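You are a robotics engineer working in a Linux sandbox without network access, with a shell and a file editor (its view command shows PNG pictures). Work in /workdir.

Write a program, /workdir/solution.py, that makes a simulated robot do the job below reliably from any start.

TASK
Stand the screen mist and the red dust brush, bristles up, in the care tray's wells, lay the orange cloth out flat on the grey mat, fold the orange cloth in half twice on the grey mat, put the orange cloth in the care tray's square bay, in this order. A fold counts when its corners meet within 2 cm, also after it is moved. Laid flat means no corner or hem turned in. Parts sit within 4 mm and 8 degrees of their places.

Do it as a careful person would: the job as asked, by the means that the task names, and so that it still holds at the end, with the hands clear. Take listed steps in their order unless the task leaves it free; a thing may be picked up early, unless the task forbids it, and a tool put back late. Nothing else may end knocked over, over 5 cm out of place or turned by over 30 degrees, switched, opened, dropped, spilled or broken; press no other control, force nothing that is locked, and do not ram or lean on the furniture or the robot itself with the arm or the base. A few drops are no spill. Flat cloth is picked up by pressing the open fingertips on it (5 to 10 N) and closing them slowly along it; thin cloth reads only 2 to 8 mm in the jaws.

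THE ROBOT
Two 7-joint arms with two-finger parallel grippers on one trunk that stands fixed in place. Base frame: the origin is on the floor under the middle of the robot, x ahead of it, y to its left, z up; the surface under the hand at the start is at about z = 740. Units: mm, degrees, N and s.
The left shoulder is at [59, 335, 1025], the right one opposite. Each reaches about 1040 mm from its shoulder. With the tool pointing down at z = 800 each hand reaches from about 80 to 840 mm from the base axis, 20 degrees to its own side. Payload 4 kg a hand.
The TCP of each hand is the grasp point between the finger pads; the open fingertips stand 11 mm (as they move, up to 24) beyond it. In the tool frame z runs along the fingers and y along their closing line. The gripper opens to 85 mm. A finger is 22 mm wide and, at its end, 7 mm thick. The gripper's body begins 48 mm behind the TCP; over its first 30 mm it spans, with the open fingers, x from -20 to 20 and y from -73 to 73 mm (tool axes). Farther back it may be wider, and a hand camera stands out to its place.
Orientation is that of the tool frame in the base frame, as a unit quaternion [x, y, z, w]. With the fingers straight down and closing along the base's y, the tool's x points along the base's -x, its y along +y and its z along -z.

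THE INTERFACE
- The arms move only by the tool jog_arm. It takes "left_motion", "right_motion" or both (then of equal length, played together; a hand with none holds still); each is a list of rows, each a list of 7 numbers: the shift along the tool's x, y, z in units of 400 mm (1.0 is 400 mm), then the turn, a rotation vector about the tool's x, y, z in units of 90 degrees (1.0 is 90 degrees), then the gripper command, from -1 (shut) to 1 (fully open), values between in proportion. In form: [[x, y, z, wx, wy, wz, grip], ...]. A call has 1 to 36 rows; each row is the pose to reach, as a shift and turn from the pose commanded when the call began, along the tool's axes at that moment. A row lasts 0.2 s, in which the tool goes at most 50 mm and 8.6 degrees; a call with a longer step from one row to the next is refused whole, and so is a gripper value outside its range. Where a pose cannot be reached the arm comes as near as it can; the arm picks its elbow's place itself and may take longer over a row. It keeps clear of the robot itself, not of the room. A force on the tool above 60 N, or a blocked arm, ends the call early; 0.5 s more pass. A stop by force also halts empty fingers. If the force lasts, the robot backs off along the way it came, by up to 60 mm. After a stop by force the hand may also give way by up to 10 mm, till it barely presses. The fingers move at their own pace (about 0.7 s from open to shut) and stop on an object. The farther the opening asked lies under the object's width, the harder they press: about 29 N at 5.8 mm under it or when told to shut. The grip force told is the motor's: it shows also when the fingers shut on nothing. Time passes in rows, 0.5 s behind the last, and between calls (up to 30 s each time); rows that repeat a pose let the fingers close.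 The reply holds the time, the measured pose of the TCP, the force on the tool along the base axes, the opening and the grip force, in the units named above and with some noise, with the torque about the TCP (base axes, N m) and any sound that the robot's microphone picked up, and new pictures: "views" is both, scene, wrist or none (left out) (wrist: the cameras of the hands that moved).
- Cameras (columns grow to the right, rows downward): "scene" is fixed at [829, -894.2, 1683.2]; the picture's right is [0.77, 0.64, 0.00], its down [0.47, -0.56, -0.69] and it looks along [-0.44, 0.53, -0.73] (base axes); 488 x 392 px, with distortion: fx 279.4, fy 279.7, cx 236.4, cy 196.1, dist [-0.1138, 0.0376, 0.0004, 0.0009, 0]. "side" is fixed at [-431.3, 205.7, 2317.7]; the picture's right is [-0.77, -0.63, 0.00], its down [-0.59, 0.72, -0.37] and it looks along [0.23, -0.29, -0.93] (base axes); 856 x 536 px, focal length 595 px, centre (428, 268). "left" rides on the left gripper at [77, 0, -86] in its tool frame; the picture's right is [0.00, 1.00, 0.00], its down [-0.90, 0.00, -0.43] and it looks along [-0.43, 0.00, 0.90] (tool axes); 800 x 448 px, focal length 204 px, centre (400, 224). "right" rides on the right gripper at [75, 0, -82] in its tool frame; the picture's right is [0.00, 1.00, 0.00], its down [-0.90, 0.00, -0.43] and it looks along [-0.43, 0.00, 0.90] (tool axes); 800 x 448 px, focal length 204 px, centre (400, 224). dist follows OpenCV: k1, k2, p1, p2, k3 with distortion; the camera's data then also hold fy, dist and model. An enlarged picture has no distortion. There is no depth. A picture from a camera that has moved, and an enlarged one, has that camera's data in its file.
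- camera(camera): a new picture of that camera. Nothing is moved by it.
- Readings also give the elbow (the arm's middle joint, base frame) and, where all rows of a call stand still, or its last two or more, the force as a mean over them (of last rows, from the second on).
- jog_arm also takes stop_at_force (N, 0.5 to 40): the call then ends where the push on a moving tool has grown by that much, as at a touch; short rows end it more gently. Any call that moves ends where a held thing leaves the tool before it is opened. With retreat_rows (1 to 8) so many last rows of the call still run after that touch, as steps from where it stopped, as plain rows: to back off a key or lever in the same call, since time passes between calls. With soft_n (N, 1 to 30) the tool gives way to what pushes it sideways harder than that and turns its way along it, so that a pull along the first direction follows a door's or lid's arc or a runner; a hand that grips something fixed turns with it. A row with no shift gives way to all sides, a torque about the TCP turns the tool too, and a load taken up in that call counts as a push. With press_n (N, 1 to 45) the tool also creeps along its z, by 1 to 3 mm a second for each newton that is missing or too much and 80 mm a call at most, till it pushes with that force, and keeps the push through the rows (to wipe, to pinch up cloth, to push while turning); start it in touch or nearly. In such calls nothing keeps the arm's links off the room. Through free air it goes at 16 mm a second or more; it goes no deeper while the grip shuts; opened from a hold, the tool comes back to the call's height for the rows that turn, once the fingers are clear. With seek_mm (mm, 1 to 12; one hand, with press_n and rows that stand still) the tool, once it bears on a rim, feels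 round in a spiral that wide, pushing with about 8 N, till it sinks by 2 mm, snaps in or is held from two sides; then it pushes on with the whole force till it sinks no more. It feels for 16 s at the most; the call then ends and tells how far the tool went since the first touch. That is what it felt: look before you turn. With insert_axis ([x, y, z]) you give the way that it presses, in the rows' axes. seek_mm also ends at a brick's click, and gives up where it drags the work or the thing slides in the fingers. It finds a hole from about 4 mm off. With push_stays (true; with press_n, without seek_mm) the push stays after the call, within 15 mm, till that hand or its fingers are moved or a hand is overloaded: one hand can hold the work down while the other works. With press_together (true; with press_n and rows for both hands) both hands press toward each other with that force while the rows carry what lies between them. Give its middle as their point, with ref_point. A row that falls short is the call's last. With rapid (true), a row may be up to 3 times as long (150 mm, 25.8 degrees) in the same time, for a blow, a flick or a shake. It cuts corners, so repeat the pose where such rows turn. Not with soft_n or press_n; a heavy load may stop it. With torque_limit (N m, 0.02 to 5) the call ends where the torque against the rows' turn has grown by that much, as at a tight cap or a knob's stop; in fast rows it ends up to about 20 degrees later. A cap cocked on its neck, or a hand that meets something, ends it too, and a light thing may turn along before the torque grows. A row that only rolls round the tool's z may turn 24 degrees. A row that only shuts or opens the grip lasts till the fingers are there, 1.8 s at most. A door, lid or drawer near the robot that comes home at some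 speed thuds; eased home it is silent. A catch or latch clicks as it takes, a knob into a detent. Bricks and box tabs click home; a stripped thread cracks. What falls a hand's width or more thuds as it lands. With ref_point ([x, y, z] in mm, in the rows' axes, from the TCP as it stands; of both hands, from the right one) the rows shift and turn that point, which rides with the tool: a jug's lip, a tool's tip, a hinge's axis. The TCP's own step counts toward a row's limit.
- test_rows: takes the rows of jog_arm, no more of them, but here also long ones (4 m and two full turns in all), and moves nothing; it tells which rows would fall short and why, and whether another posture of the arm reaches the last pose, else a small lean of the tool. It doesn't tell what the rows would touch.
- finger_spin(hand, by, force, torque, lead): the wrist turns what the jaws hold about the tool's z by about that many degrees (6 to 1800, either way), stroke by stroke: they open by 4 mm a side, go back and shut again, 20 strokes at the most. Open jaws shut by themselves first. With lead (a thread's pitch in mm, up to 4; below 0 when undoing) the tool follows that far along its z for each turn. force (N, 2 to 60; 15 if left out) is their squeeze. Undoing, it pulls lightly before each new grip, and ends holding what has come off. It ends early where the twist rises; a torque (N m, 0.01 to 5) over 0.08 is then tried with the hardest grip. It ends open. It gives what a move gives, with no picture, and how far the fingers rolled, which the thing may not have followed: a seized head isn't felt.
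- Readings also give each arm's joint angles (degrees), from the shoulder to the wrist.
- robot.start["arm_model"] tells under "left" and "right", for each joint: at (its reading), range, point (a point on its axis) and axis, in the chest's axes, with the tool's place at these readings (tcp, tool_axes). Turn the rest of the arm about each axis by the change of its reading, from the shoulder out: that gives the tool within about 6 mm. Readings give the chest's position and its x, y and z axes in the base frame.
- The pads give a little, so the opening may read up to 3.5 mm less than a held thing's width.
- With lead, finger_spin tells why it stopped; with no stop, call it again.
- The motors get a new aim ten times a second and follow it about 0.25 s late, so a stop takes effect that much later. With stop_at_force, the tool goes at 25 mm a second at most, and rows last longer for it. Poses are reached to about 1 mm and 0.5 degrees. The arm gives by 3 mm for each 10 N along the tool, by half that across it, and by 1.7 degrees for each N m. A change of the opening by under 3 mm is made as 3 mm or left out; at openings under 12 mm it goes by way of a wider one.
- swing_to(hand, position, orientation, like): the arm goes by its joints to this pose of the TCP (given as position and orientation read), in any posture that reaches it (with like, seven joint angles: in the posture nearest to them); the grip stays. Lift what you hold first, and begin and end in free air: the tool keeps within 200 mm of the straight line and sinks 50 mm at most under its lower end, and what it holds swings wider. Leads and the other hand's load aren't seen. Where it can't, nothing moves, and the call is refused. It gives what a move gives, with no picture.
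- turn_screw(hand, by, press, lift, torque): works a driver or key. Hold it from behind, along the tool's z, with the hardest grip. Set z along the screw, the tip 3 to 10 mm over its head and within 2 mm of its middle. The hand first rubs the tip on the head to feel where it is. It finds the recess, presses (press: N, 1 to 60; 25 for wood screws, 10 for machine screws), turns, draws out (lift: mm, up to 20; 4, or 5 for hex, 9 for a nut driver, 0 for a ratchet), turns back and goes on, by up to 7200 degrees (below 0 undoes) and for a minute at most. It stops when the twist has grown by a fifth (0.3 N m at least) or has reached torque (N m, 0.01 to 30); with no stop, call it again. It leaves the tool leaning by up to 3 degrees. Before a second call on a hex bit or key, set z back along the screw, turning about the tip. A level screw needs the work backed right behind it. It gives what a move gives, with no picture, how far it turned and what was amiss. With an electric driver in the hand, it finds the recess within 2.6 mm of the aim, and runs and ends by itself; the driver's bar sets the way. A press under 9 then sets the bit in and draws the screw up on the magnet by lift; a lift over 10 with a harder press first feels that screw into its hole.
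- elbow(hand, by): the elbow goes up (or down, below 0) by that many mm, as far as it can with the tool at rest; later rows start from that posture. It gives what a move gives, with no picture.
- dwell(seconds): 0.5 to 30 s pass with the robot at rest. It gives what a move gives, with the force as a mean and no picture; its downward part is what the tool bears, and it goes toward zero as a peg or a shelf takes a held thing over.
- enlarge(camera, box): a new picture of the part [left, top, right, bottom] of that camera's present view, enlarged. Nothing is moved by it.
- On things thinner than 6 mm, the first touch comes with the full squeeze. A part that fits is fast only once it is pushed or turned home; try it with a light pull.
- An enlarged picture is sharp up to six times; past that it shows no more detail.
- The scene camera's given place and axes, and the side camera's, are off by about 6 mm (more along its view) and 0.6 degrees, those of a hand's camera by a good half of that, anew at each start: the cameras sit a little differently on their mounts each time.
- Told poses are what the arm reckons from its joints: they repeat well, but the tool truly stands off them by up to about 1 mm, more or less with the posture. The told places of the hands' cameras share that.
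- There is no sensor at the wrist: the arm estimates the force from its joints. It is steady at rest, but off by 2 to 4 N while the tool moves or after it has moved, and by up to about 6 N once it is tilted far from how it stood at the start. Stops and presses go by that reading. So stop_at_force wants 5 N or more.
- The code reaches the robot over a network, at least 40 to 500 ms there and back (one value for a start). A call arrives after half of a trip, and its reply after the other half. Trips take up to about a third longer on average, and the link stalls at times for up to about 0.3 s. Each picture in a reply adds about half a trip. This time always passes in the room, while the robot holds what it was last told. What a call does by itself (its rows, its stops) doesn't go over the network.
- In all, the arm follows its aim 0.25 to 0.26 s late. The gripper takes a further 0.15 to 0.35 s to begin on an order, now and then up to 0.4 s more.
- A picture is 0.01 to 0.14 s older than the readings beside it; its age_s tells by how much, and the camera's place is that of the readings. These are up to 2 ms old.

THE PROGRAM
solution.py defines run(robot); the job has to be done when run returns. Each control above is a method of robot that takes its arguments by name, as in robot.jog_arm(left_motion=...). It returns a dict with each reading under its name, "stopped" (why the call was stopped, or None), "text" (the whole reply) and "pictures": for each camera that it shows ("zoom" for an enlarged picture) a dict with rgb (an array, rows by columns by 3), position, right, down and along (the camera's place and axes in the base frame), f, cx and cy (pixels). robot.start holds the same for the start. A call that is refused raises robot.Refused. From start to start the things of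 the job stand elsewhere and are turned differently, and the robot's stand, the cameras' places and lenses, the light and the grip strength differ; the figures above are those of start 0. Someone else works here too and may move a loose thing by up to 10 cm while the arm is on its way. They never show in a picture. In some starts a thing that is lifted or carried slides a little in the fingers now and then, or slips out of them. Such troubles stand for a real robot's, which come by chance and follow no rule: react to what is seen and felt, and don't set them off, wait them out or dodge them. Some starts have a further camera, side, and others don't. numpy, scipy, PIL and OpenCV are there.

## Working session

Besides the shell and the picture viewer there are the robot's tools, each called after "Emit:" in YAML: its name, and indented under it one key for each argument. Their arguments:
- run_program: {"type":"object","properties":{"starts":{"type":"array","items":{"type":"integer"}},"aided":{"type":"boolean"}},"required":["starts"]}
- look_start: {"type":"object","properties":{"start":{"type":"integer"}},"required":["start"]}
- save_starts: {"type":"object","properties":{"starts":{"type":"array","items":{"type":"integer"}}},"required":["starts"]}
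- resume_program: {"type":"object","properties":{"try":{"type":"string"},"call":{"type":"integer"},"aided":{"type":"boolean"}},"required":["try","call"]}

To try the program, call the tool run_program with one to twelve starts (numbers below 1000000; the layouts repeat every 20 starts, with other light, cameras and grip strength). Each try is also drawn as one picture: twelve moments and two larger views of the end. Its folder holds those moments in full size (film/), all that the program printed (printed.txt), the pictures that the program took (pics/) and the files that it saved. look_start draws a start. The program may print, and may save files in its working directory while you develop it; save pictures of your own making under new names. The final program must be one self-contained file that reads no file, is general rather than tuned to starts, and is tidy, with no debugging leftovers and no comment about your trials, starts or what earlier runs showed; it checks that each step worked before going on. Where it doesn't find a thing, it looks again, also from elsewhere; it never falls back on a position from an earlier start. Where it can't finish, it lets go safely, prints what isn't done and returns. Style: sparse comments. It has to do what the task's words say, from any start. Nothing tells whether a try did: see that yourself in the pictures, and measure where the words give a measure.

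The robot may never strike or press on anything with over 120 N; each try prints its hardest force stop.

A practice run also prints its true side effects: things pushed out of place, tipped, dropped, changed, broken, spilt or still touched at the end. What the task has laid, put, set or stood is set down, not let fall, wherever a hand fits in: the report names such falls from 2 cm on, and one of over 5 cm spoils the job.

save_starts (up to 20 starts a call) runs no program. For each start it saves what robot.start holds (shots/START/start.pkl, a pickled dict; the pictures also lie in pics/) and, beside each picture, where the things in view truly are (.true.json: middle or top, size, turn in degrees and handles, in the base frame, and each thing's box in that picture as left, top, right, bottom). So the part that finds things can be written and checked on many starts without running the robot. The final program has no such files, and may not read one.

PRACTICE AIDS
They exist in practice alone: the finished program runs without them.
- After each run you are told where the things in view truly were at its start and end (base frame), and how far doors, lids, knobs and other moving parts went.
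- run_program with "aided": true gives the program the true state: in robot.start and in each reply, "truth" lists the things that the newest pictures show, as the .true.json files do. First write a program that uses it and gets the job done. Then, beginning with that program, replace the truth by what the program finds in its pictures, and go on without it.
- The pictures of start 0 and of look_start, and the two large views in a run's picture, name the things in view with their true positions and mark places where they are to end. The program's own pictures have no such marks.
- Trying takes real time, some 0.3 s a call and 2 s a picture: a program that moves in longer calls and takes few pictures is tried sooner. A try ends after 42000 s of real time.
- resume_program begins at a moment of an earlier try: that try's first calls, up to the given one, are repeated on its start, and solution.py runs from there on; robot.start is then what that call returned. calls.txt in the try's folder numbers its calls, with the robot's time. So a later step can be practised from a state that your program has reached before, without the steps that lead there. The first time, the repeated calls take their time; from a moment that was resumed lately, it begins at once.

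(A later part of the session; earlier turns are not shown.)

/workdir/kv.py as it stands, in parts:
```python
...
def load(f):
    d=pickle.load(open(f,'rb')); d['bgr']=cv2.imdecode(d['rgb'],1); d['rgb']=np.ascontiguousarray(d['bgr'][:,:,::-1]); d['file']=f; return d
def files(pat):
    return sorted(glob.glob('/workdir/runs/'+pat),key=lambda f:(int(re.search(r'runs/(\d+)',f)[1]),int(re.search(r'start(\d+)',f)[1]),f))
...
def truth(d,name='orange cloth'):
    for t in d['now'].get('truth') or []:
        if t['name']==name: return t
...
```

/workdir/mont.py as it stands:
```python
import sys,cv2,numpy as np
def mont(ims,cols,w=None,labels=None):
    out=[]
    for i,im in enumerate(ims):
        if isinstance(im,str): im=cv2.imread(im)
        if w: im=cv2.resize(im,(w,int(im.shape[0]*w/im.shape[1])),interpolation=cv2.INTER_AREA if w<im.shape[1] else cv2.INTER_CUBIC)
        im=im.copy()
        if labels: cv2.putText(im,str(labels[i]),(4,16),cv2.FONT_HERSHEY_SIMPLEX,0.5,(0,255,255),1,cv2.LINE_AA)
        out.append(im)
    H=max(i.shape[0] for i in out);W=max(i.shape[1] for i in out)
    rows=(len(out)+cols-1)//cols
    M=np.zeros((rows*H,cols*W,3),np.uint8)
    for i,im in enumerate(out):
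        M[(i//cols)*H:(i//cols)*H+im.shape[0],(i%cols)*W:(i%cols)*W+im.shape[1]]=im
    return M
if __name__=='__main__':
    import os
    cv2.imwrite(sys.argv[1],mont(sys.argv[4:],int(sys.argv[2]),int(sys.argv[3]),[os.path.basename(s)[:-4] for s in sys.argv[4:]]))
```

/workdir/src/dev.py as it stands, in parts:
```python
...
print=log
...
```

View /workdir/tmp/a.png

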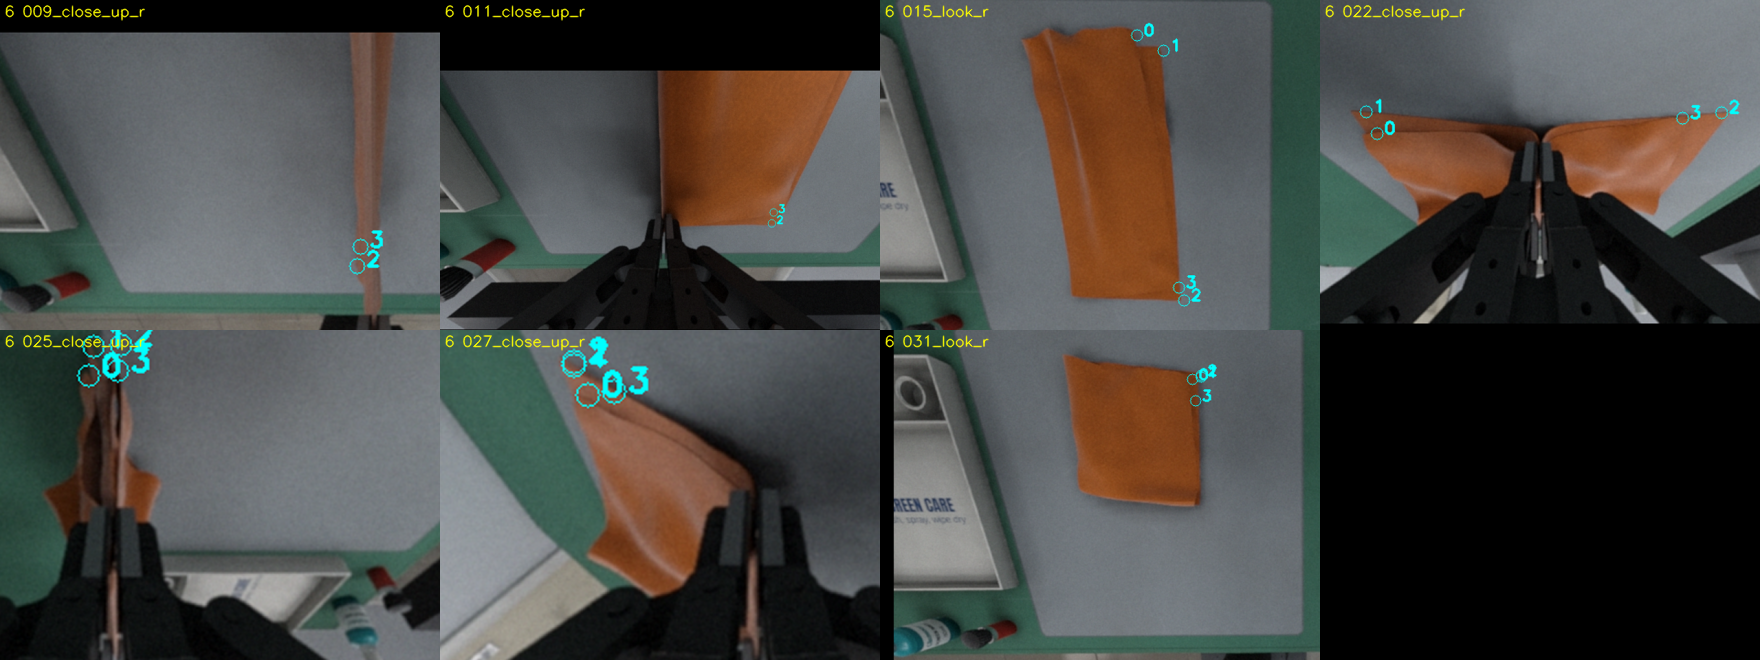

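```bash
cd /workdir; python3 - <<'EOF'
from kv import *
for f in files('013_start6/k*close*')+files('014_start6/k*')+files('02[2-5]_start6/k*close*')+files('018_start6/k*eye*'):
    d=load(f); t=truth(d); n=d['now']
    print(f[14:],'top',t['top_z'],'tips',[round(n[h+'_position'][2]-23.7) for h in('left','right')],[n[h+'_grip_width'] for h in('left','right')],t['lies_open'])
fs=files('024_start6/k016*')+files('024_start6/k015*')+files('025_start6/k014*')+files('025_start6/k015*')
ims=[]
for f in fs:
    d=load(f); r,g,b=[d['rgb'][...,i].astype(np.float32) for i in range(3)]
    m=(r-g>30)&(g>0.3*r); ys,xs=np.nonzero(m); L=cv2.GaussianBlur(r+g+b,(0,0),1.2); L=L-cv2.GaussianBlur(L,(0,0),6)
    im=np.clip(128+L*9,0,255).astype(np.uint8)[ys.min()-10:ys.max()+10,xs.min()-10:xs.max()+10]
    ims.append(cv2.resize(cv2.cvtColor(im,8),(800,800),interpolation=cv2.INTER_CUBIC))
cv2.imwrite('tmp/a.png',mont(ims[:2],2,700,['a','b']))
EOF
```

```text
013_start6/k017_close_up_l.pkl top 774.0 tips [757, 756] [2.0, 2.0] 0.87
013_start6/k018_close_up_r.pkl top 774.0 tips [757, 756] [2.0, 2.0] 0.87
013_start6/k032_close_up_l.pkl top 796.0 tips [780, 866] [2.0, 85.1] 0.45
014_start6/k006_close_up_l.pkl top 833.0 tips [807, 866] [3.2, 85.1] 0.42
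014_start6/k007_trial_r.pkl top 833.0 tips [807, 866] [3.2, 85.1] 0.42
022_start6/k021_close_up_l.pkl top 797.0 tips [778, 774] [2.3, 2.0] 0.42
022_start6/k022_close_up_r.pkl top 797.0 tips [778, 774] [2.3, 2.0] 0.42
022_start6/k025_close_up_l.pkl top 910.0 tips [892, 890] [2.3, 2.0] 0.12
022_start6/k027_close_up_l.pkl top 776.0 tips [750, 752] [3.2, 2.0] 0.22
023_start6/k015_close_up_l.pkl top 797.0 tips [783, 782] [0.0, 2.0] 0.45
023_start6/k018_close_up_l.pkl top 873.0 tips [841, 859] [0.0, 2.0] 0.23
023_start6/k021_close_up_l.pkl top 855.0 tips [838, 841] [0.0, 2.0] 0.2
024_start6/k023_close_up_r.pkl top 775.0 tips [758, 758] [2.0, 2.0] 0.8
024_start6/k026_close_up_r.pkl top 903.0 tips [888, 887] [2.0, 2.0] 0.16
024_start6/k028_close_up_r.pkl top 769.0 tips [750, 749] [2.0, 2.0] 0.45
025_start6/k009_close_up_r.pkl top 904.0 tips [889, 890] [2.0, 2.0] 0.13
025_start6/k011_close_up_r.pkl top 761.0 tips [749, 748] [2.0, 2.0] 0.46
025_start6/k022_close_up_r.pkl top 778.0 tips [759, 758] [2.0, 2.3] 0.44
025_start6/k025_close_up_r.pkl top 910.0 tips [894, 894] [2.0, 2.3] 0.09
025_start6/k027_close_up_r.pkl top 780.0 tips [752, 751] [2.0, 2.3] 0.25
018_start6/k007_eye_r.pkl top 863.0 tips [832, 876] [2.9, 85.1] 0.32
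018_start6/k009_eye_r.pkl top 785.0 tips [752, 876] [2.9, 85.1] 0.22
```

View /workdir/tmp/a.png

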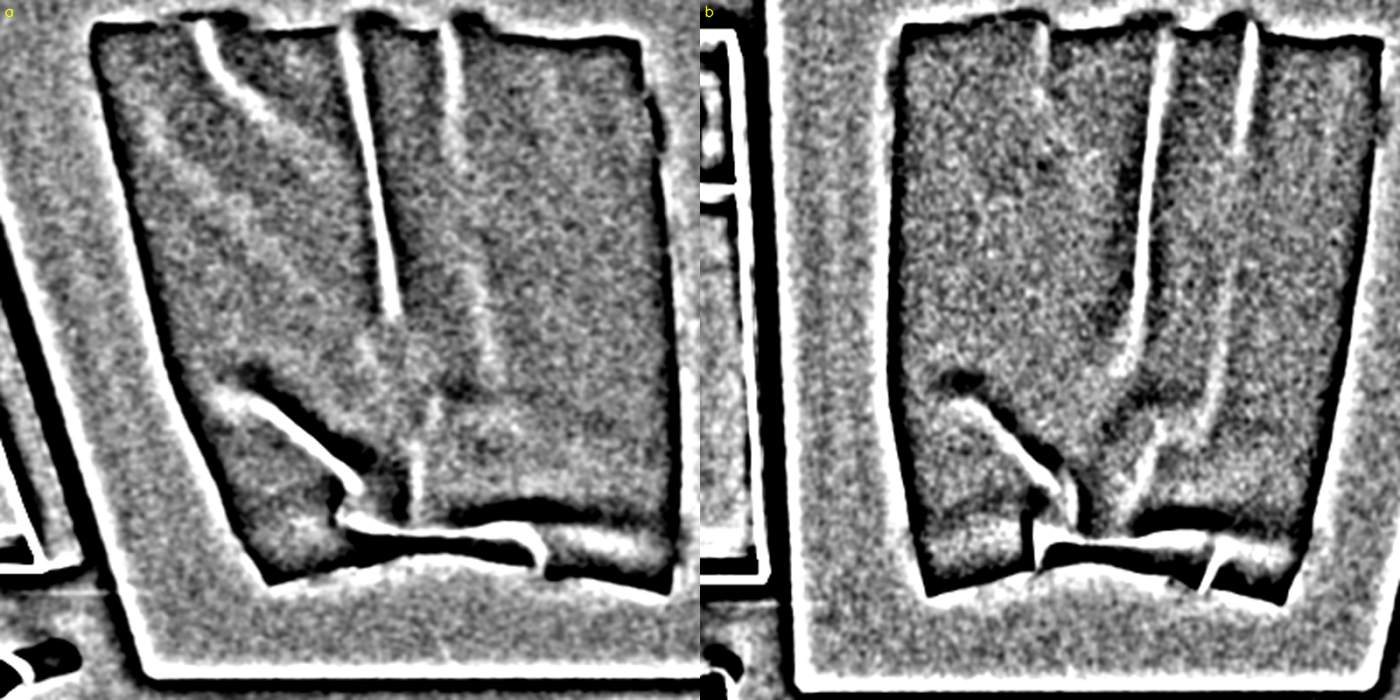

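```bash
cd /workdir && ls && wc -l src/*.py && cat build.sh && cat src/const.py src/base.py
```

```text
__pycache__
build.sh
feat.py
kv.py
lib.py
mkresume.py
mock.py
mont.py
pics
runs
shots
solution.py
src
start0
story.py
summ.py
tmp
tv.py
  174 src/base.py
   78 src/bench.py
  393 src/cloth.py
   13 src/const.py
   49 src/dev.py
   22 src/exp1.py
   16 src/exp10.py
    9 src/exp11.py
    8 src/exp12.py
   12 src/exp2.py
   19 src/exp3.py
   17 src/exp4.py
   32 src/exp5.py
   58 src/exp6.py
   65 src/exp7.py
   74 src/exp8.py
   89 src/exp9.py
   65 src/fold.py
    6 src/guard.py
   17 src/resume.py
   75 src/rig.py
  101 src/shape.py
    7 src/t.py
  135 src/vis.py
   71 src/xlib.py
 1605 total
#!/bin/bash
cd /workdir/src; L=""; for f in base const vis shape bench rig tray items cloth fold; do [ -f $f.py ] && L="$L $f.py"; done
cat $L $(for a in "$@"; do echo $a.py; done) > ../solution.py; python3 -m py_compile ../solution.py; date


BENCH_Z = 740.0
MAT_HALF = vec(190, 200)
CLOTH = 290.0


class GiveUp(Exception):
    pass


SPAN, OVERLAP, PRESS, RATE, PULL, ROUNDS = 58.0, 3.0, 9, 6, 18, 30
TAUT, STROKE, BEYOND = 6, 6, 15
import cv2
import numpy as np
from scipy import ndimage, optimize
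from scipy.spatial.transform import Rotation

HANDS = ("left", "right")
SIDE = {"left": 1.0, "right": -1.0}
UP = np.array([0.0, 0.0, 1.0])


def vec(*a):
    return np.array(a, float)


def norm(v):
    return float(np.linalg.norm(v))


def unit(v):
    return np.asarray(v, float) / max(norm(v), 1e-9)


def at(xy, z):
    return vec(xy[0], xy[1], z)


def heading(v):
    return float(np.degrees(np.arctan2(v[1], v[0])))


def toward(angle):
    return vec(np.cos(np.radians(angle)), np.sin(np.radians(angle)))


def wrap(angle, period=360.0):
    return (angle + period / 2) % period - period / 2


def turn_of(tilt):
    """Tool rotation for (yaw, pitch, roll); all zero is fingers down with the camera on the far side."""
    yaw, pitch, roll = (tuple(tilt) + (0.0, 0.0))[:3]
    return Rotation.from_euler("ZXY", [yaw, roll, -pitch], degrees=True) * Rotation.from_euler("x", np.pi)


def tilt_of(rotation):
    yaw, roll, pitch = (rotation * Rotation.from_euler("x", np.pi)).as_euler("ZXY", degrees=True)
    return vec(yaw, -pitch, roll)


class Arm:
    """Kinematics of one arm, from the model that the robot gives."""

    def __init__(self, start, hand):
        model = start["arm_model"][hand]
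        chest, axes = np.array(start["chest position"]), np.array(start["chest axes"])
        self.zero = np.array(model["at"])
        self.range = np.array(model["range"])
        self.points = np.array(model["point"]) @ axes + chest
        self.axes = np.array(model["axis"]) @ axes
        self.tcp = np.array(model["tcp"]) @ axes + chest
        self.tool = (np.array(model["tool_axes"]) @ axes).T
        self.shoulder = self.points[1]
        self.length = norm(self.points[3] - self.points[1]) + norm(self.points[5] - self.points[3])
        self.hand_length = norm(self.tcp - self.points[5])
        self.home = vec(0, 25, 0, 90, 0, 65, 0)

    def forward(self, joints):
        p, tool = self.tcp, self.tool
        turns = Rotation.from_rotvec(self.axes * (joints - self.zero)[:, None], degrees=True).as_matrix()
        for point, turn in zip(self.points[::-1], turns[::-1]):
            p, tool = point + turn @ (p - point), turn @ tool
        return p, tool

    def posture(self, p, tilt):
        """Joint angles near the home posture for a pose, and the miss in mm."""
        goal = turn_of(tilt).as_matrix()

        def miss(q):
            tcp, tool = self.forward(q)
            return np.r_[tcp - p, 200 * (tool - goal).ravel(), 0.02 * (q - self.home)]

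        fit = optimize.least_squares(miss, self.home, bounds=(self.range[:, 0] + 2, self.range[:, 1] - 2), max_nfev=40)
        return fit.x, norm(fit.fun[:12])

    def slack(self, p, tilt):
        """How much farther the arm could stretch at this pose."""
        return self.length - norm(p - turn_of(tilt).apply([0, 0, self.hand_length]) - self.shoulder)


class Rig:
    """Moves the hands to poses in the base frame and keeps the newest readings."""

    def __init__(self, robot):
        self.robot = robot
        self.now = dict(robot.start)
        self.arms = {h: Arm(robot.start, h) for h in HANDS}
        self.opening = {h: 0.0 if self.now[h + "_grip_force"] > 5 else min(85.0, self.width(h)) for h in HANDS}

    def call(self, name, **kw):
        reply = getattr(self.robot, name)(**kw)
        self.now.update(reply)
        return reply

    def pos(self, h):
        return np.array(self.now[h + "_position"], float)

    def rot(self, h):
        return Rotation.from_quat(self.now[h + "_orientation"])

    def tilt(self, h):
        yaw, pitch, roll = tilt_of(self.rot(h))
        return vec(wrap(yaw + 45 * SIDE[h]) - 45 * SIDE[h], pitch, roll)

    def width(self, h):
        return self.now[h + "_grip_width"]

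    def force(self, h):
        return np.array(self.now[h + "_contact_force"], float)

    def swing(self, h, p, tilt):
        joints, _ = self.arms[h].posture(p, tilt)
        try:
            self.call("swing_to", hand=h, position=p.tolist(), orientation=turn_of(tilt).as_quat().tolist(),
                      like=joints.tolist())
        except self.robot.Refused:
            return False
        return norm(self.pos(h) - p) < 20

    def plan(self, paths, step, turn):
        """Cuts paths of (position, tilt, opening) into rows that the hands play together; None keeps a value."""
        last = {h: (self.pos(h), self.tilt(h), self.opening[h]) for h in paths}
        out = {h: [] for h in paths}
        for i in range(max(len(path) for path in paths.values())):
            goal, count = {}, 1
            for h, path in paths.items():
                p, tilt, w = (tuple(path[min(i, len(path) - 1)]) + (None, None))[:3]
                p = last[h][0] if p is None else p
                tilt = last[h][1] if tilt is None else np.r_[tilt, 0, 0][:3]
                goal[h] = (p, tilt, last[h][2] if w is None else w)
                change = np.abs(tilt - last[h][1])
                count = max(count, norm(p - last[h][0]) / step, (np.hypot(*change[:2]) + change[2]) / turn)
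            shares = np.linspace(0, 1, int(np.ceil(count)) + 1)[1:]
            for h in paths:
                (p0, t0, _), (p1, t1, w) = last[h], goal[h]
                out[h] += [(p0 + (p1 - p0) * s, t0 + (t1 - t0) * s, w) for s in shares]
            last = goal
        return out

    def run(self, paths, step=48.0, turn=8.2, hold=0, **kw):
        """Plays the paths; tells whether every hand got to the end of its own."""
        plan = {h: rows + rows[-1:] * hold for h, rows in self.plan(paths, step, turn).items()}
        for i in range(0, len(next(iter(plan.values()))), 36):
            motions = {}
            for h, rows in plan.items():
                p0, back = self.pos(h), self.rot(h).inv()
                motions[h + "_motion"] = [np.r_[back.apply(p - p0) / 400,
                                                (back * turn_of(tilt)).as_rotvec(degrees=True) / 90,
                                                np.clip(w / 42.5 - 1, -1, 1)].tolist()
                                          for p, tilt, w in rows[i:i + 36]]
            try:
                reply = self.call("jog_arm", **motions, **kw)
            except self.robot.Refused:
                return False
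            arrived = not reply["stopped"]
            for h, rows in plan.items():
                p, tilt, self.opening[h] = rows[i:i + 36][-1]
                off = np.degrees((self.rot(h).inv() * turn_of(tilt)).magnitude())
                arrived &= "press_n" in kw or (norm(self.pos(h) - p) < 8 and off < 4)
            if not arrived:
                return False
        return True

    def go(self, h, p=None, tilt=None, w=None, **kw):
        return self.run({h: [(p, tilt, w)]}, **kw)
```

```bash
cd /workdir && cat src/vis.py src/shape.py src/bench.py src/rig.py
```

```text
def project(pic, points):
    d = np.asarray(points, float) - pic["position"]
    depth = np.maximum(d @ pic["along"], 1e-3)
    x, y = (d @ pic["right"]) / depth, (d @ pic["down"]) / depth
    if pic.get("dist") is not None:
        k1, k2, p1, p2, k3 = pic["dist"]
        r2 = np.minimum(x * x + y * y, 6.0)
        grow = 1 + r2 * (k1 + r2 * (k2 + r2 * k3))
        x, y = x * grow + 2 * p1 * x * y + p2 * (r2 + 2 * x * x), y * grow + 2 * p2 * x * y + p1 * (r2 + 2 * y * y)
    return np.stack([pic["cx"] + pic["f"] * x, pic["cy"] + pic.get("fy", pic["f"]) * y], -1)


def lift_to(xy, z):
    xy = np.asarray(xy, float)
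    return np.concatenate([xy, np.broadcast_to(z, xy.shape[:-1])[..., None]], -1)


def sample(pic, image, points):
    """The image's values where the points show; NaN outside the picture."""
    uv = project(pic, points) - 0.5
    return ndimage.map_coordinates(image, [uv[..., 1], uv[..., 0]], order=1, cval=np.nan)


def remounted(pic, fix):
    """The picture with its camera shifted (mm) and turned (degrees) along its own axes."""
    axes = np.array([pic["right"], pic["down"], pic["along"]])
    right, down, along = Rotation.from_rotvec(fix[3:], degrees=True).as_matrix().T @ axes
    return dict(pic, position=pic["position"] + fix[:3] @ axes, right=right, down=down, along=along)


def channels(rgb, blur=0.7):
    return np.moveaxis(cv2.GaussianBlur(rgb.astype(np.float32), (0, 0), blur), -1, 0)


def warmth(rgb, blur=0.7):
    """Below zero on the green bench, near zero on grey, above zero on orange and red."""
    r, g, _ = channels(rgb, blur)
    return (r - g) / (r + g + 8)


def green(rgb):
    r, g, b = channels(rgb)
    return (g - r > 0.14 * (r + g + 8)) & (g > b)


def grey(rgb):
    r, g, b = channels(rgb)
    return (np.abs(r - g) < 0.1 * (r + g)) & (np.abs(b - g) < 0.16 * (b + g)) & (g > 48)


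def orange(rgb):
    r, g, b = channels(rgb)
    return (r - g > 0.04 * (r + g + 8)) & (r - b > 0.24 * (r + b + 8)) & (g > 0.28 * r)


def disc(radius):
    size = 2 * int(round(radius)) + 1
    return cv2.getStructuringElement(cv2.MORPH_ELLIPSE, (size, size))


def morph(mask, how, radius):
    return cv2.morphologyEx(mask.astype(np.uint8), how, disc(radius)) > 0


def largest(mask):
    labels, count = ndimage.label(mask)
    return labels == 1 + np.argmax(np.bincount(labels.ravel())[1:]) if count else mask


def hull_of(mask):
    out = np.zeros(mask.shape, np.uint8)
    if mask.any():
        cv2.fillConvexPoly(out, cv2.convexHull(cv2.findNonZero(mask.astype(np.uint8))), 1)
    return out > 0


class Chart:
    """A grid on a level; rows run along x, columns along y."""

    def __init__(self, middle, half, z, cell=1.0):
        self.cell, self.z = cell, z
        self.origin = np.asarray(middle[:2], float) - half
        self.shape = tuple((2 * np.asarray(half) / cell).astype(int) + 1)
        self.xy = self.origin + np.moveaxis(np.indices(self.shape), 0, -1) * cell

    def draw(self, pic, image=None, z=None):
        uv = project(pic, lift_to(self.xy, self.z if z is None else z)).clip(-9, 9999).astype(np.float32) - 0.5
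        return cv2.remap(pic["rgb"] if image is None else image, uv[..., 0], uv[..., 1], cv2.INTER_LINEAR)

    def mask(self, pic, test, z=None):
        return self.draw(pic, test(pic["rgb"]).astype(np.float32), z) > 0.5

    def read(self, image, xy):
        cells = np.moveaxis((np.asarray(xy, float) - self.origin) / self.cell, -1, 0)
        return ndimage.map_coordinates(image.astype(np.float32), cells.reshape(2, -1), order=1).reshape(cells.shape[1:])

    def outline(self, mask):
        """The border of the mask as points 1 mm apart, counterclockwise."""
        found, _ = cv2.findContours(mask.astype(np.uint8), cv2.RETR_EXTERNAL, cv2.CHAIN_APPROX_NONE)
        line = self.origin + max(found, key=len)[:, 0, ::-1] * self.cell
        if cv2.contourArea(line.astype(np.float32), True) < 0:
            line = line[::-1]
        line = ndimage.gaussian_filter1d(line, 1.0 / self.cell, axis=0, mode="wrap")
        line = np.vstack([line, line[:1]])
        run = np.r_[0, np.cumsum(np.linalg.norm(np.diff(line, axis=0), axis=1))]
        return np.stack([np.interp(np.arange(0, run[-1]), run, line[:, k]) for k in (0, 1)], 1)


class Frame:
    """A place and heading on the bench, with half a length and half a width."""

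    def __init__(self, middle, angle, half=(0.0, 0.0)):
        self.middle, self.angle, self.half = np.array(middle[:2], float), float(angle), np.array(half, float)
        self.axes = np.array([toward(angle), toward(angle + 90)])

    @classmethod
    def around(cls, points, near=0.0):
        box = cv2.boxPoints(cv2.minAreaRect(np.asarray(points, np.float32))).astype(float)
        frame = cls(box.mean(0), near + wrap(heading(box[1] - box[0]) - near, 90))
        frame.half = np.abs(frame.local(box)).mean(0)
        return frame

    def world(self, *uv):
        return self.middle + np.asarray(uv[0] if len(uv) == 1 else uv, float) @ self.axes

    def local(self, xy):
        return (np.asarray(xy, float)[..., :2] - self.middle) @ self.axes.T

    def outside(self, xy):
        return (np.abs(self.local(xy)) - self.half).max(-1)

    def corners(self, margin=0.0):
        return self.world(np.array([[-1, -1], [1, -1], [1, 1], [-1, 1]]) * (self.half + margin))


def normal(v):
    return np.stack([-v[..., 1], v[..., 0]], -1)


def angle_from(u, v):
    """Counterclockwise, from 0 to 360."""
    return np.degrees(np.arctan2((normal(u) * v).sum(-1), (u * v).sum(-1))) % 360


def line_through(points):
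    """Middle and direction of the line through the points, from first to last, and their largest miss."""
    middle = points.mean(0)
    way = np.linalg.svd(points - middle, full_matrices=False)[2][0]
    way *= np.sign(way @ (points[-1] - points[0]))
    return middle, way, float(np.abs((points - middle) @ normal(way)).max())


def crossing(p, u, q, v):
    return p + u * ((q - p) @ normal(v)) / (u @ normal(v))


class Corner:
    """A point of the outline with its two legs; doubt stays under 1 for a corner of the cloth that lies flat and free."""

    def __init__(self, sight, index):
        legs = [line_through(sight.walk(index, way, 5, 28)) for way in (1, -1)]
        self.legs = [leg[1] for leg in legs]
        self.inward = unit(self.legs[0] + self.legs[1])
        angle = float(angle_from(*self.legs))
        self.tip = crossing(*legs[0][:2], *legs[1][:2]) if 50 < angle < 130 else sight.line[index]
        grid = np.array([(a, b) for a in range(4, 27, 2) for b in range(4, 27, 2) if a + b < 36])
        blunt = np.linalg.norm(sight.line - self.tip, axis=1).min()
        self.doubt = norm([(angle - 90) / 12, blunt / 8, max(leg[2] for leg in legs) / 4,
                           sight.roughness(self.tip + grid @ np.array(self.legs))])
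        self.hems = [sight.hem(index, way) for way in (1, -1)]

    def leg_to(self, xy):
        """Which leg points toward xy, and by how many degrees it misses."""
        off = [abs(wrap(heading(xy[:2] - self.tip) - heading(leg))) for leg in self.legs]
        return int(np.argmin(off)), min(off)


class Sight:
    """The cloth as the pictures show it: its outline on the bench and its corners."""

    def __init__(self, pics, chart, hidden=()):
        self.chart = chart
        self.mask = largest(morph(np.all([chart.mask(pic, orange) for pic in pics], 0), cv2.MORPH_OPEN, 1))
        self.area = self.mask.sum() * chart.cell ** 2
        if self.area < 2000:
            raise GiveUp("the orange cloth was not found")
        self.open = self.area / CLOTH ** 2
        self.line = chart.outline(self.mask)
        self.shades = []
        for pic in pics:
            r, g, b = channels(chart.draw(pic), 1.3)
            hue = (r - b) / (r + b + 8)
            self.shades.append((np.log(r + g + 8), hue - np.median(hue[self.mask])))
        bend = angle_from(np.roll(self.line, -20, 0) - self.line, np.roll(self.line, 20, 0) - self.line)
        peaks = np.flatnonzero((bend == ndimage.minimum_filter1d(bend, 31, mode="wrap")) & (bend < 155))
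        corners = [Corner(self, i) for i in peaks if all(norm(self.line[i] - p[:2]) > 90 for p in hidden)]
        self.corners = sorted(corners, key=lambda corner: corner.doubt)
        self.free = [corner for corner in self.corners if corner.doubt < 1.15]

    def walk(self, index, way, first, last):
        return self.line[(index + way * np.arange(first, last)) % len(self.line)]

    def roughness(self, points):
        """How unevenly the cloth is shaded at the points, in the best of the pictures."""
        seen = [[self.chart.read(image, points) for image in shade] for shade in self.shades]
        return min(norm([light.std() / 0.09, hue.std() / 0.04, hue.mean() / 0.15]) for light, hue in seen)

    def hem(self, index, way):
        """The outline from the index on, up to its first kink."""
        line = self.walk(index, way, 0, 340)
        steps = line[14:] - line[:-14]
        kinks = np.flatnonzero(np.abs(wrap(angle_from(steps[4:-18], steps[22:]))) > 24)
        return line[:kinks[0] + 26] if len(kinks) else line

    def pairs(self):
        """Corners that may be neighbours, the likeliest first; of each two, the one on the robot's left first."""
        found = []
        for a in self.corners:
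            for b in self.corners:
                gap = norm(a.tip - b.tip)
                if a.tip[1] - b.tip[1] > 120 and 160 < gap < 350:
                    off = (self.line - a.tip) @ normal(unit(b.tip - a.tip))
                    found.append((min(a.doubt, 3) + min(b.doubt, 3) + abs(gap - 280) / 40 + min(off.max(), -off.min()) / 20
                                  + (a.leg_to(b.tip)[1] + b.leg_to(a.tip)[1]) / 50, a, b))
        return [(a, b) for _, a, b in sorted(found, key=lambda item: item[0])]

    def tip_toward(self, way):
        return self.line[np.argmax(self.line @ way)]


def free_hem(a, b):
    """Whether both corners lie free, a side's length apart, and face each other."""
    return (max(a.doubt, b.doubt) < 1.3 and 235 < norm(a.tip - b.tip) < 320
            and max(a.leg_to(b.tip)[1], b.leg_to(a.tip)[1]) < 25 and a.leg_to(b.tip)[0] != b.leg_to(a.tip)[0])


def find_mat(pics, z):
    """The wide plain grey patch within the green bench."""
    chart = Chart(vec(650, 0), vec(500, 750), z, 3.0)
    bench = sum(chart.mask(pic, green).astype(int) for pic in pics)
    plain = sum(chart.mask(pic, grey).astype(int) for pic in pics)
    inside = hull_of(morph(bench > 0, cv2.MORPH_OPEN, 4))
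    patch = inside & (plain > 0) & (bench == 0)
    room = ndimage.distance_transform_edt(morph(patch, cv2.MORPH_CLOSE, 1)) * chart.cell
    if room.max() < 115:
        return None
    seed = chart.xy[np.unravel_index(room.argmax(), room.shape)]
    worth = np.where(bench > 0, -2.0, patch * 1.0)
    across = np.linspace(-1, 1, 41)
    ring = np.vstack([np.c_[across, across * 0 + s] for s in (-1, 1)] + [np.c_[across * 0 + s, across] for s in (-1, 1)])
    shifts = np.moveaxis(np.mgrid[-90:91:5, -90:91:5], 0, -1).reshape(-1, 1, 2)
    best = (-np.inf, None)
    for angle in range(-44, 46, 2):
        frame = Frame(seed, angle, MAT_HALF)
        fit = (chart.read(worth, frame.world(ring * (MAT_HALF - 7)) + shifts)
               + chart.read(bench > 0, frame.world(ring * (MAT_HALF + 7)) + shifts)).mean(1)
        if fit.max() > best[0]:
            best = (fit.max(), Frame(seed + shifts[fit.argmax(), 0], angle, MAT_HALF))
    return best[1] if best[0] > 0.7 else None


def mat_edge(pic, mat, z, reach):
    """Points on the level z where the picture turns from the mat's grey to the bench's green."""
    tone, is_grey, is_green = warmth(pic["rgb"]), grey(pic["rgb"]) * 1.0, green(pic["rgb"]) * 1.0
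    steps = np.arange(-reach, reach + 0.1, 0.25)
    points = []
    for axis in (0, 1):
        for sign in (-1, 1):
            for along in np.linspace(-0.85, 0.85, 30) * mat.half[1 - axis]:
                uv = np.full((len(steps), 2), along)
                uv[:, axis] = sign * (mat.half[axis] + steps)
                line = lift_to(mat.world(uv), z)
                values = sample(pic, tone, line)
                if np.isnan(values).any() or sample(pic, is_grey, line[:12]).min() < 0.9 \
                        or sample(pic, is_green, line[-12:]).min() < 0.9:
                    continue
                share = np.clip((values - values[-12:].mean()) / (values[:12].mean() - values[-12:].mean()), 0, 1)
                if np.abs(share - 0.5).mean() > 0.3:
                    points.append(line[min(int(round(share.sum() - 0.5)), len(line) - 1)])
    return np.array(points).reshape(-1, 3)


def fit_mounts(views, mat, z):
    """Refines the mat, the bench's height and both hand cameras' mounts from views of the mat's edge."""
    x = np.r_[mat.middle, mat.angle, mat.half, z, np.zeros(12)]
    prior = np.r_[np.full(3, 1e3), 5, 5, 8, np.tile([3, 3, 3, 0.4, 0.4, 0.4], 2)]
    start = x.copy()

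    def unpack(x):
        return Frame(x[:2], x[2], x[3:5]), x[5], {"left": x[6:12], "right": x[12:]}

    def axes_of(pic):
        return np.array([pic["right"], pic["down"], pic["along"]])

    for reach in (16, 9):
        mat, z, fixes = unpack(x)
        seen = []
        for hand, raw in views:
            pic = remounted(raw, fixes[hand])
            seen.append((hand, raw, (mat_edge(pic, mat, z, reach) - pic["position"]) @ axes_of(pic).T))

        def miss(x):
            mat, z, fixes = unpack(x)
            out = [(x - start) / prior]
            for hand, raw, local in seen:
                pic = remounted(raw, fixes[hand])
                d = local @ axes_of(pic)
                out.append(mat.outside(pic["position"] + d * (z - pic["position"][2]) / d[:, 2:]) / 2.0)
            return np.concatenate(out)

        x = optimize.least_squares(miss, x, loss="soft_l1", f_scale=0.5, x_scale=np.minimum(prior, 3)).x
    return unpack(x)


class Eyes(Rig):
    """The rig with its hand cameras, calibrated on the mat."""

    def __init__(self, robot):
        super().__init__(robot)
        self.fixes = {h: np.zeros(6) for h in HANDS}
        self.z = BENCH_Z
        self.mat = None

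    def raw_picture(self, h):
        return self.call("camera", camera=h)["pictures"][h]

    def picture(self, h, points=None):
        """A picture of the hand's camera, enlarged to the points if there are any."""
        if points is None:
            return remounted(self.raw_picture(h), self.fixes[h])
        first = self.robot.start["pictures"][h]
        carry = self.rot(h) * Rotation.from_quat(self.robot.start[h + "_orientation"]).inv()
        camera = dict(first, **{k: carry.apply(np.array(first[k])) for k in ("right", "down", "along")})
        camera["position"] = self.pos(h) + carry.apply(first["position"] - self.robot.start[h + "_position"])
        uv, size = project(camera, points), np.array(first["rgb"].shape[1::-1])
        low = np.clip(uv.min(0), 0, size - 40)
        box = np.r_[low, np.clip(uv.max(0), low + 40, size)].astype(int).tolist()
        return remounted(self.call("enlarge", camera=h, box=box)["pictures"]["zoom"], self.fixes[h])

    def rest_pose(self, h):
        return vec(470, 260 * SIDE[h], 1070), (0, 12)

    def lean_to_reach(self, h, p, tilt, spare=18.0):
        """The tilt, leaned away from the shoulder just enough to reach p without folding the wrist too far."""
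        arm = self.arms[h]
        away = toward(heading(p - arm.shoulder))
        for extra in np.arange(0, 75, 2.0):
            turn = Rotation.from_rotvec(at((away[1], -away[0]), 0) * extra, degrees=True) * turn_of(tilt)
            fingers = turn.apply([0, 0, 1])
            wrist = p - fingers * arm.hand_length - arm.shoulder
            rise = np.degrees(np.arcsin(wrist[2] / norm(wrist)))
            bend = np.degrees(np.arccos(min(1.0, norm(wrist) / arm.length))) * 1.15
            lean = np.degrees(np.arctan2(fingers[:2] @ away, -fingers[2]))
            if arm.length - norm(wrist) > spare and rise - bend - lean < 15:
                break
        leaned = tilt_of(turn)
        leaned[0] = tilt[0] + wrap(leaned[0] - tilt[0])
        return leaned

    def reachable(self, h, p, yaw, pitch=0.0, spare=18.0):
        return self.lean_to_reach(h, p, (yaw, pitch, 0), spare)

    def survey(self):
        """Brings both arms to their working posture, finds the mat and calibrates the cameras on it."""
        for h in HANDS:
            p, tilt = self.rest_pose(h)
            if not self.swing(h, p, tilt):
                self.go(h, p, self.tilt(h))
                self.swing(h, p + vec(40, 60 * SIDE[h], 40), tilt)
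        views = []
        for shift in (vec(0, 0, 0), vec(130, 0, 30), vec(30, 200, 60), vec(30, -200, 60)):
            self.run({h: [(self.rest_pose(h)[0] + shift, (0, 12), 85)] for h in HANDS})
            views += [(h, self.raw_picture(h)) for h in HANDS]
            self.mat = find_mat([pic for _, pic in views], self.z)
            if self.mat:
                break
        else:
            raise GiveUp("the grey mat was not found")
        for back, out, height, yaw, pitch in ((40, 200, 210, -70, 5), (90, 190, 190, 0, 35), (90, 150, 240, 60, 0)):
            paths = {}
            for h in HANDS:
                p = at(self.mat.world(-back, out * SIDE[h]), self.z + height)
                p[0] = max(p[0], 420 + 2 * pitch)
                paths[h] = [(p, self.reachable(h, p, yaw * SIDE[h], pitch))]
            self.run(paths, hold=1)
            views += [(h, self.raw_picture(h)) for h in HANDS]
        self.mat, self.z, self.fixes = fit_mounts(views, self.mat, self.z)
```

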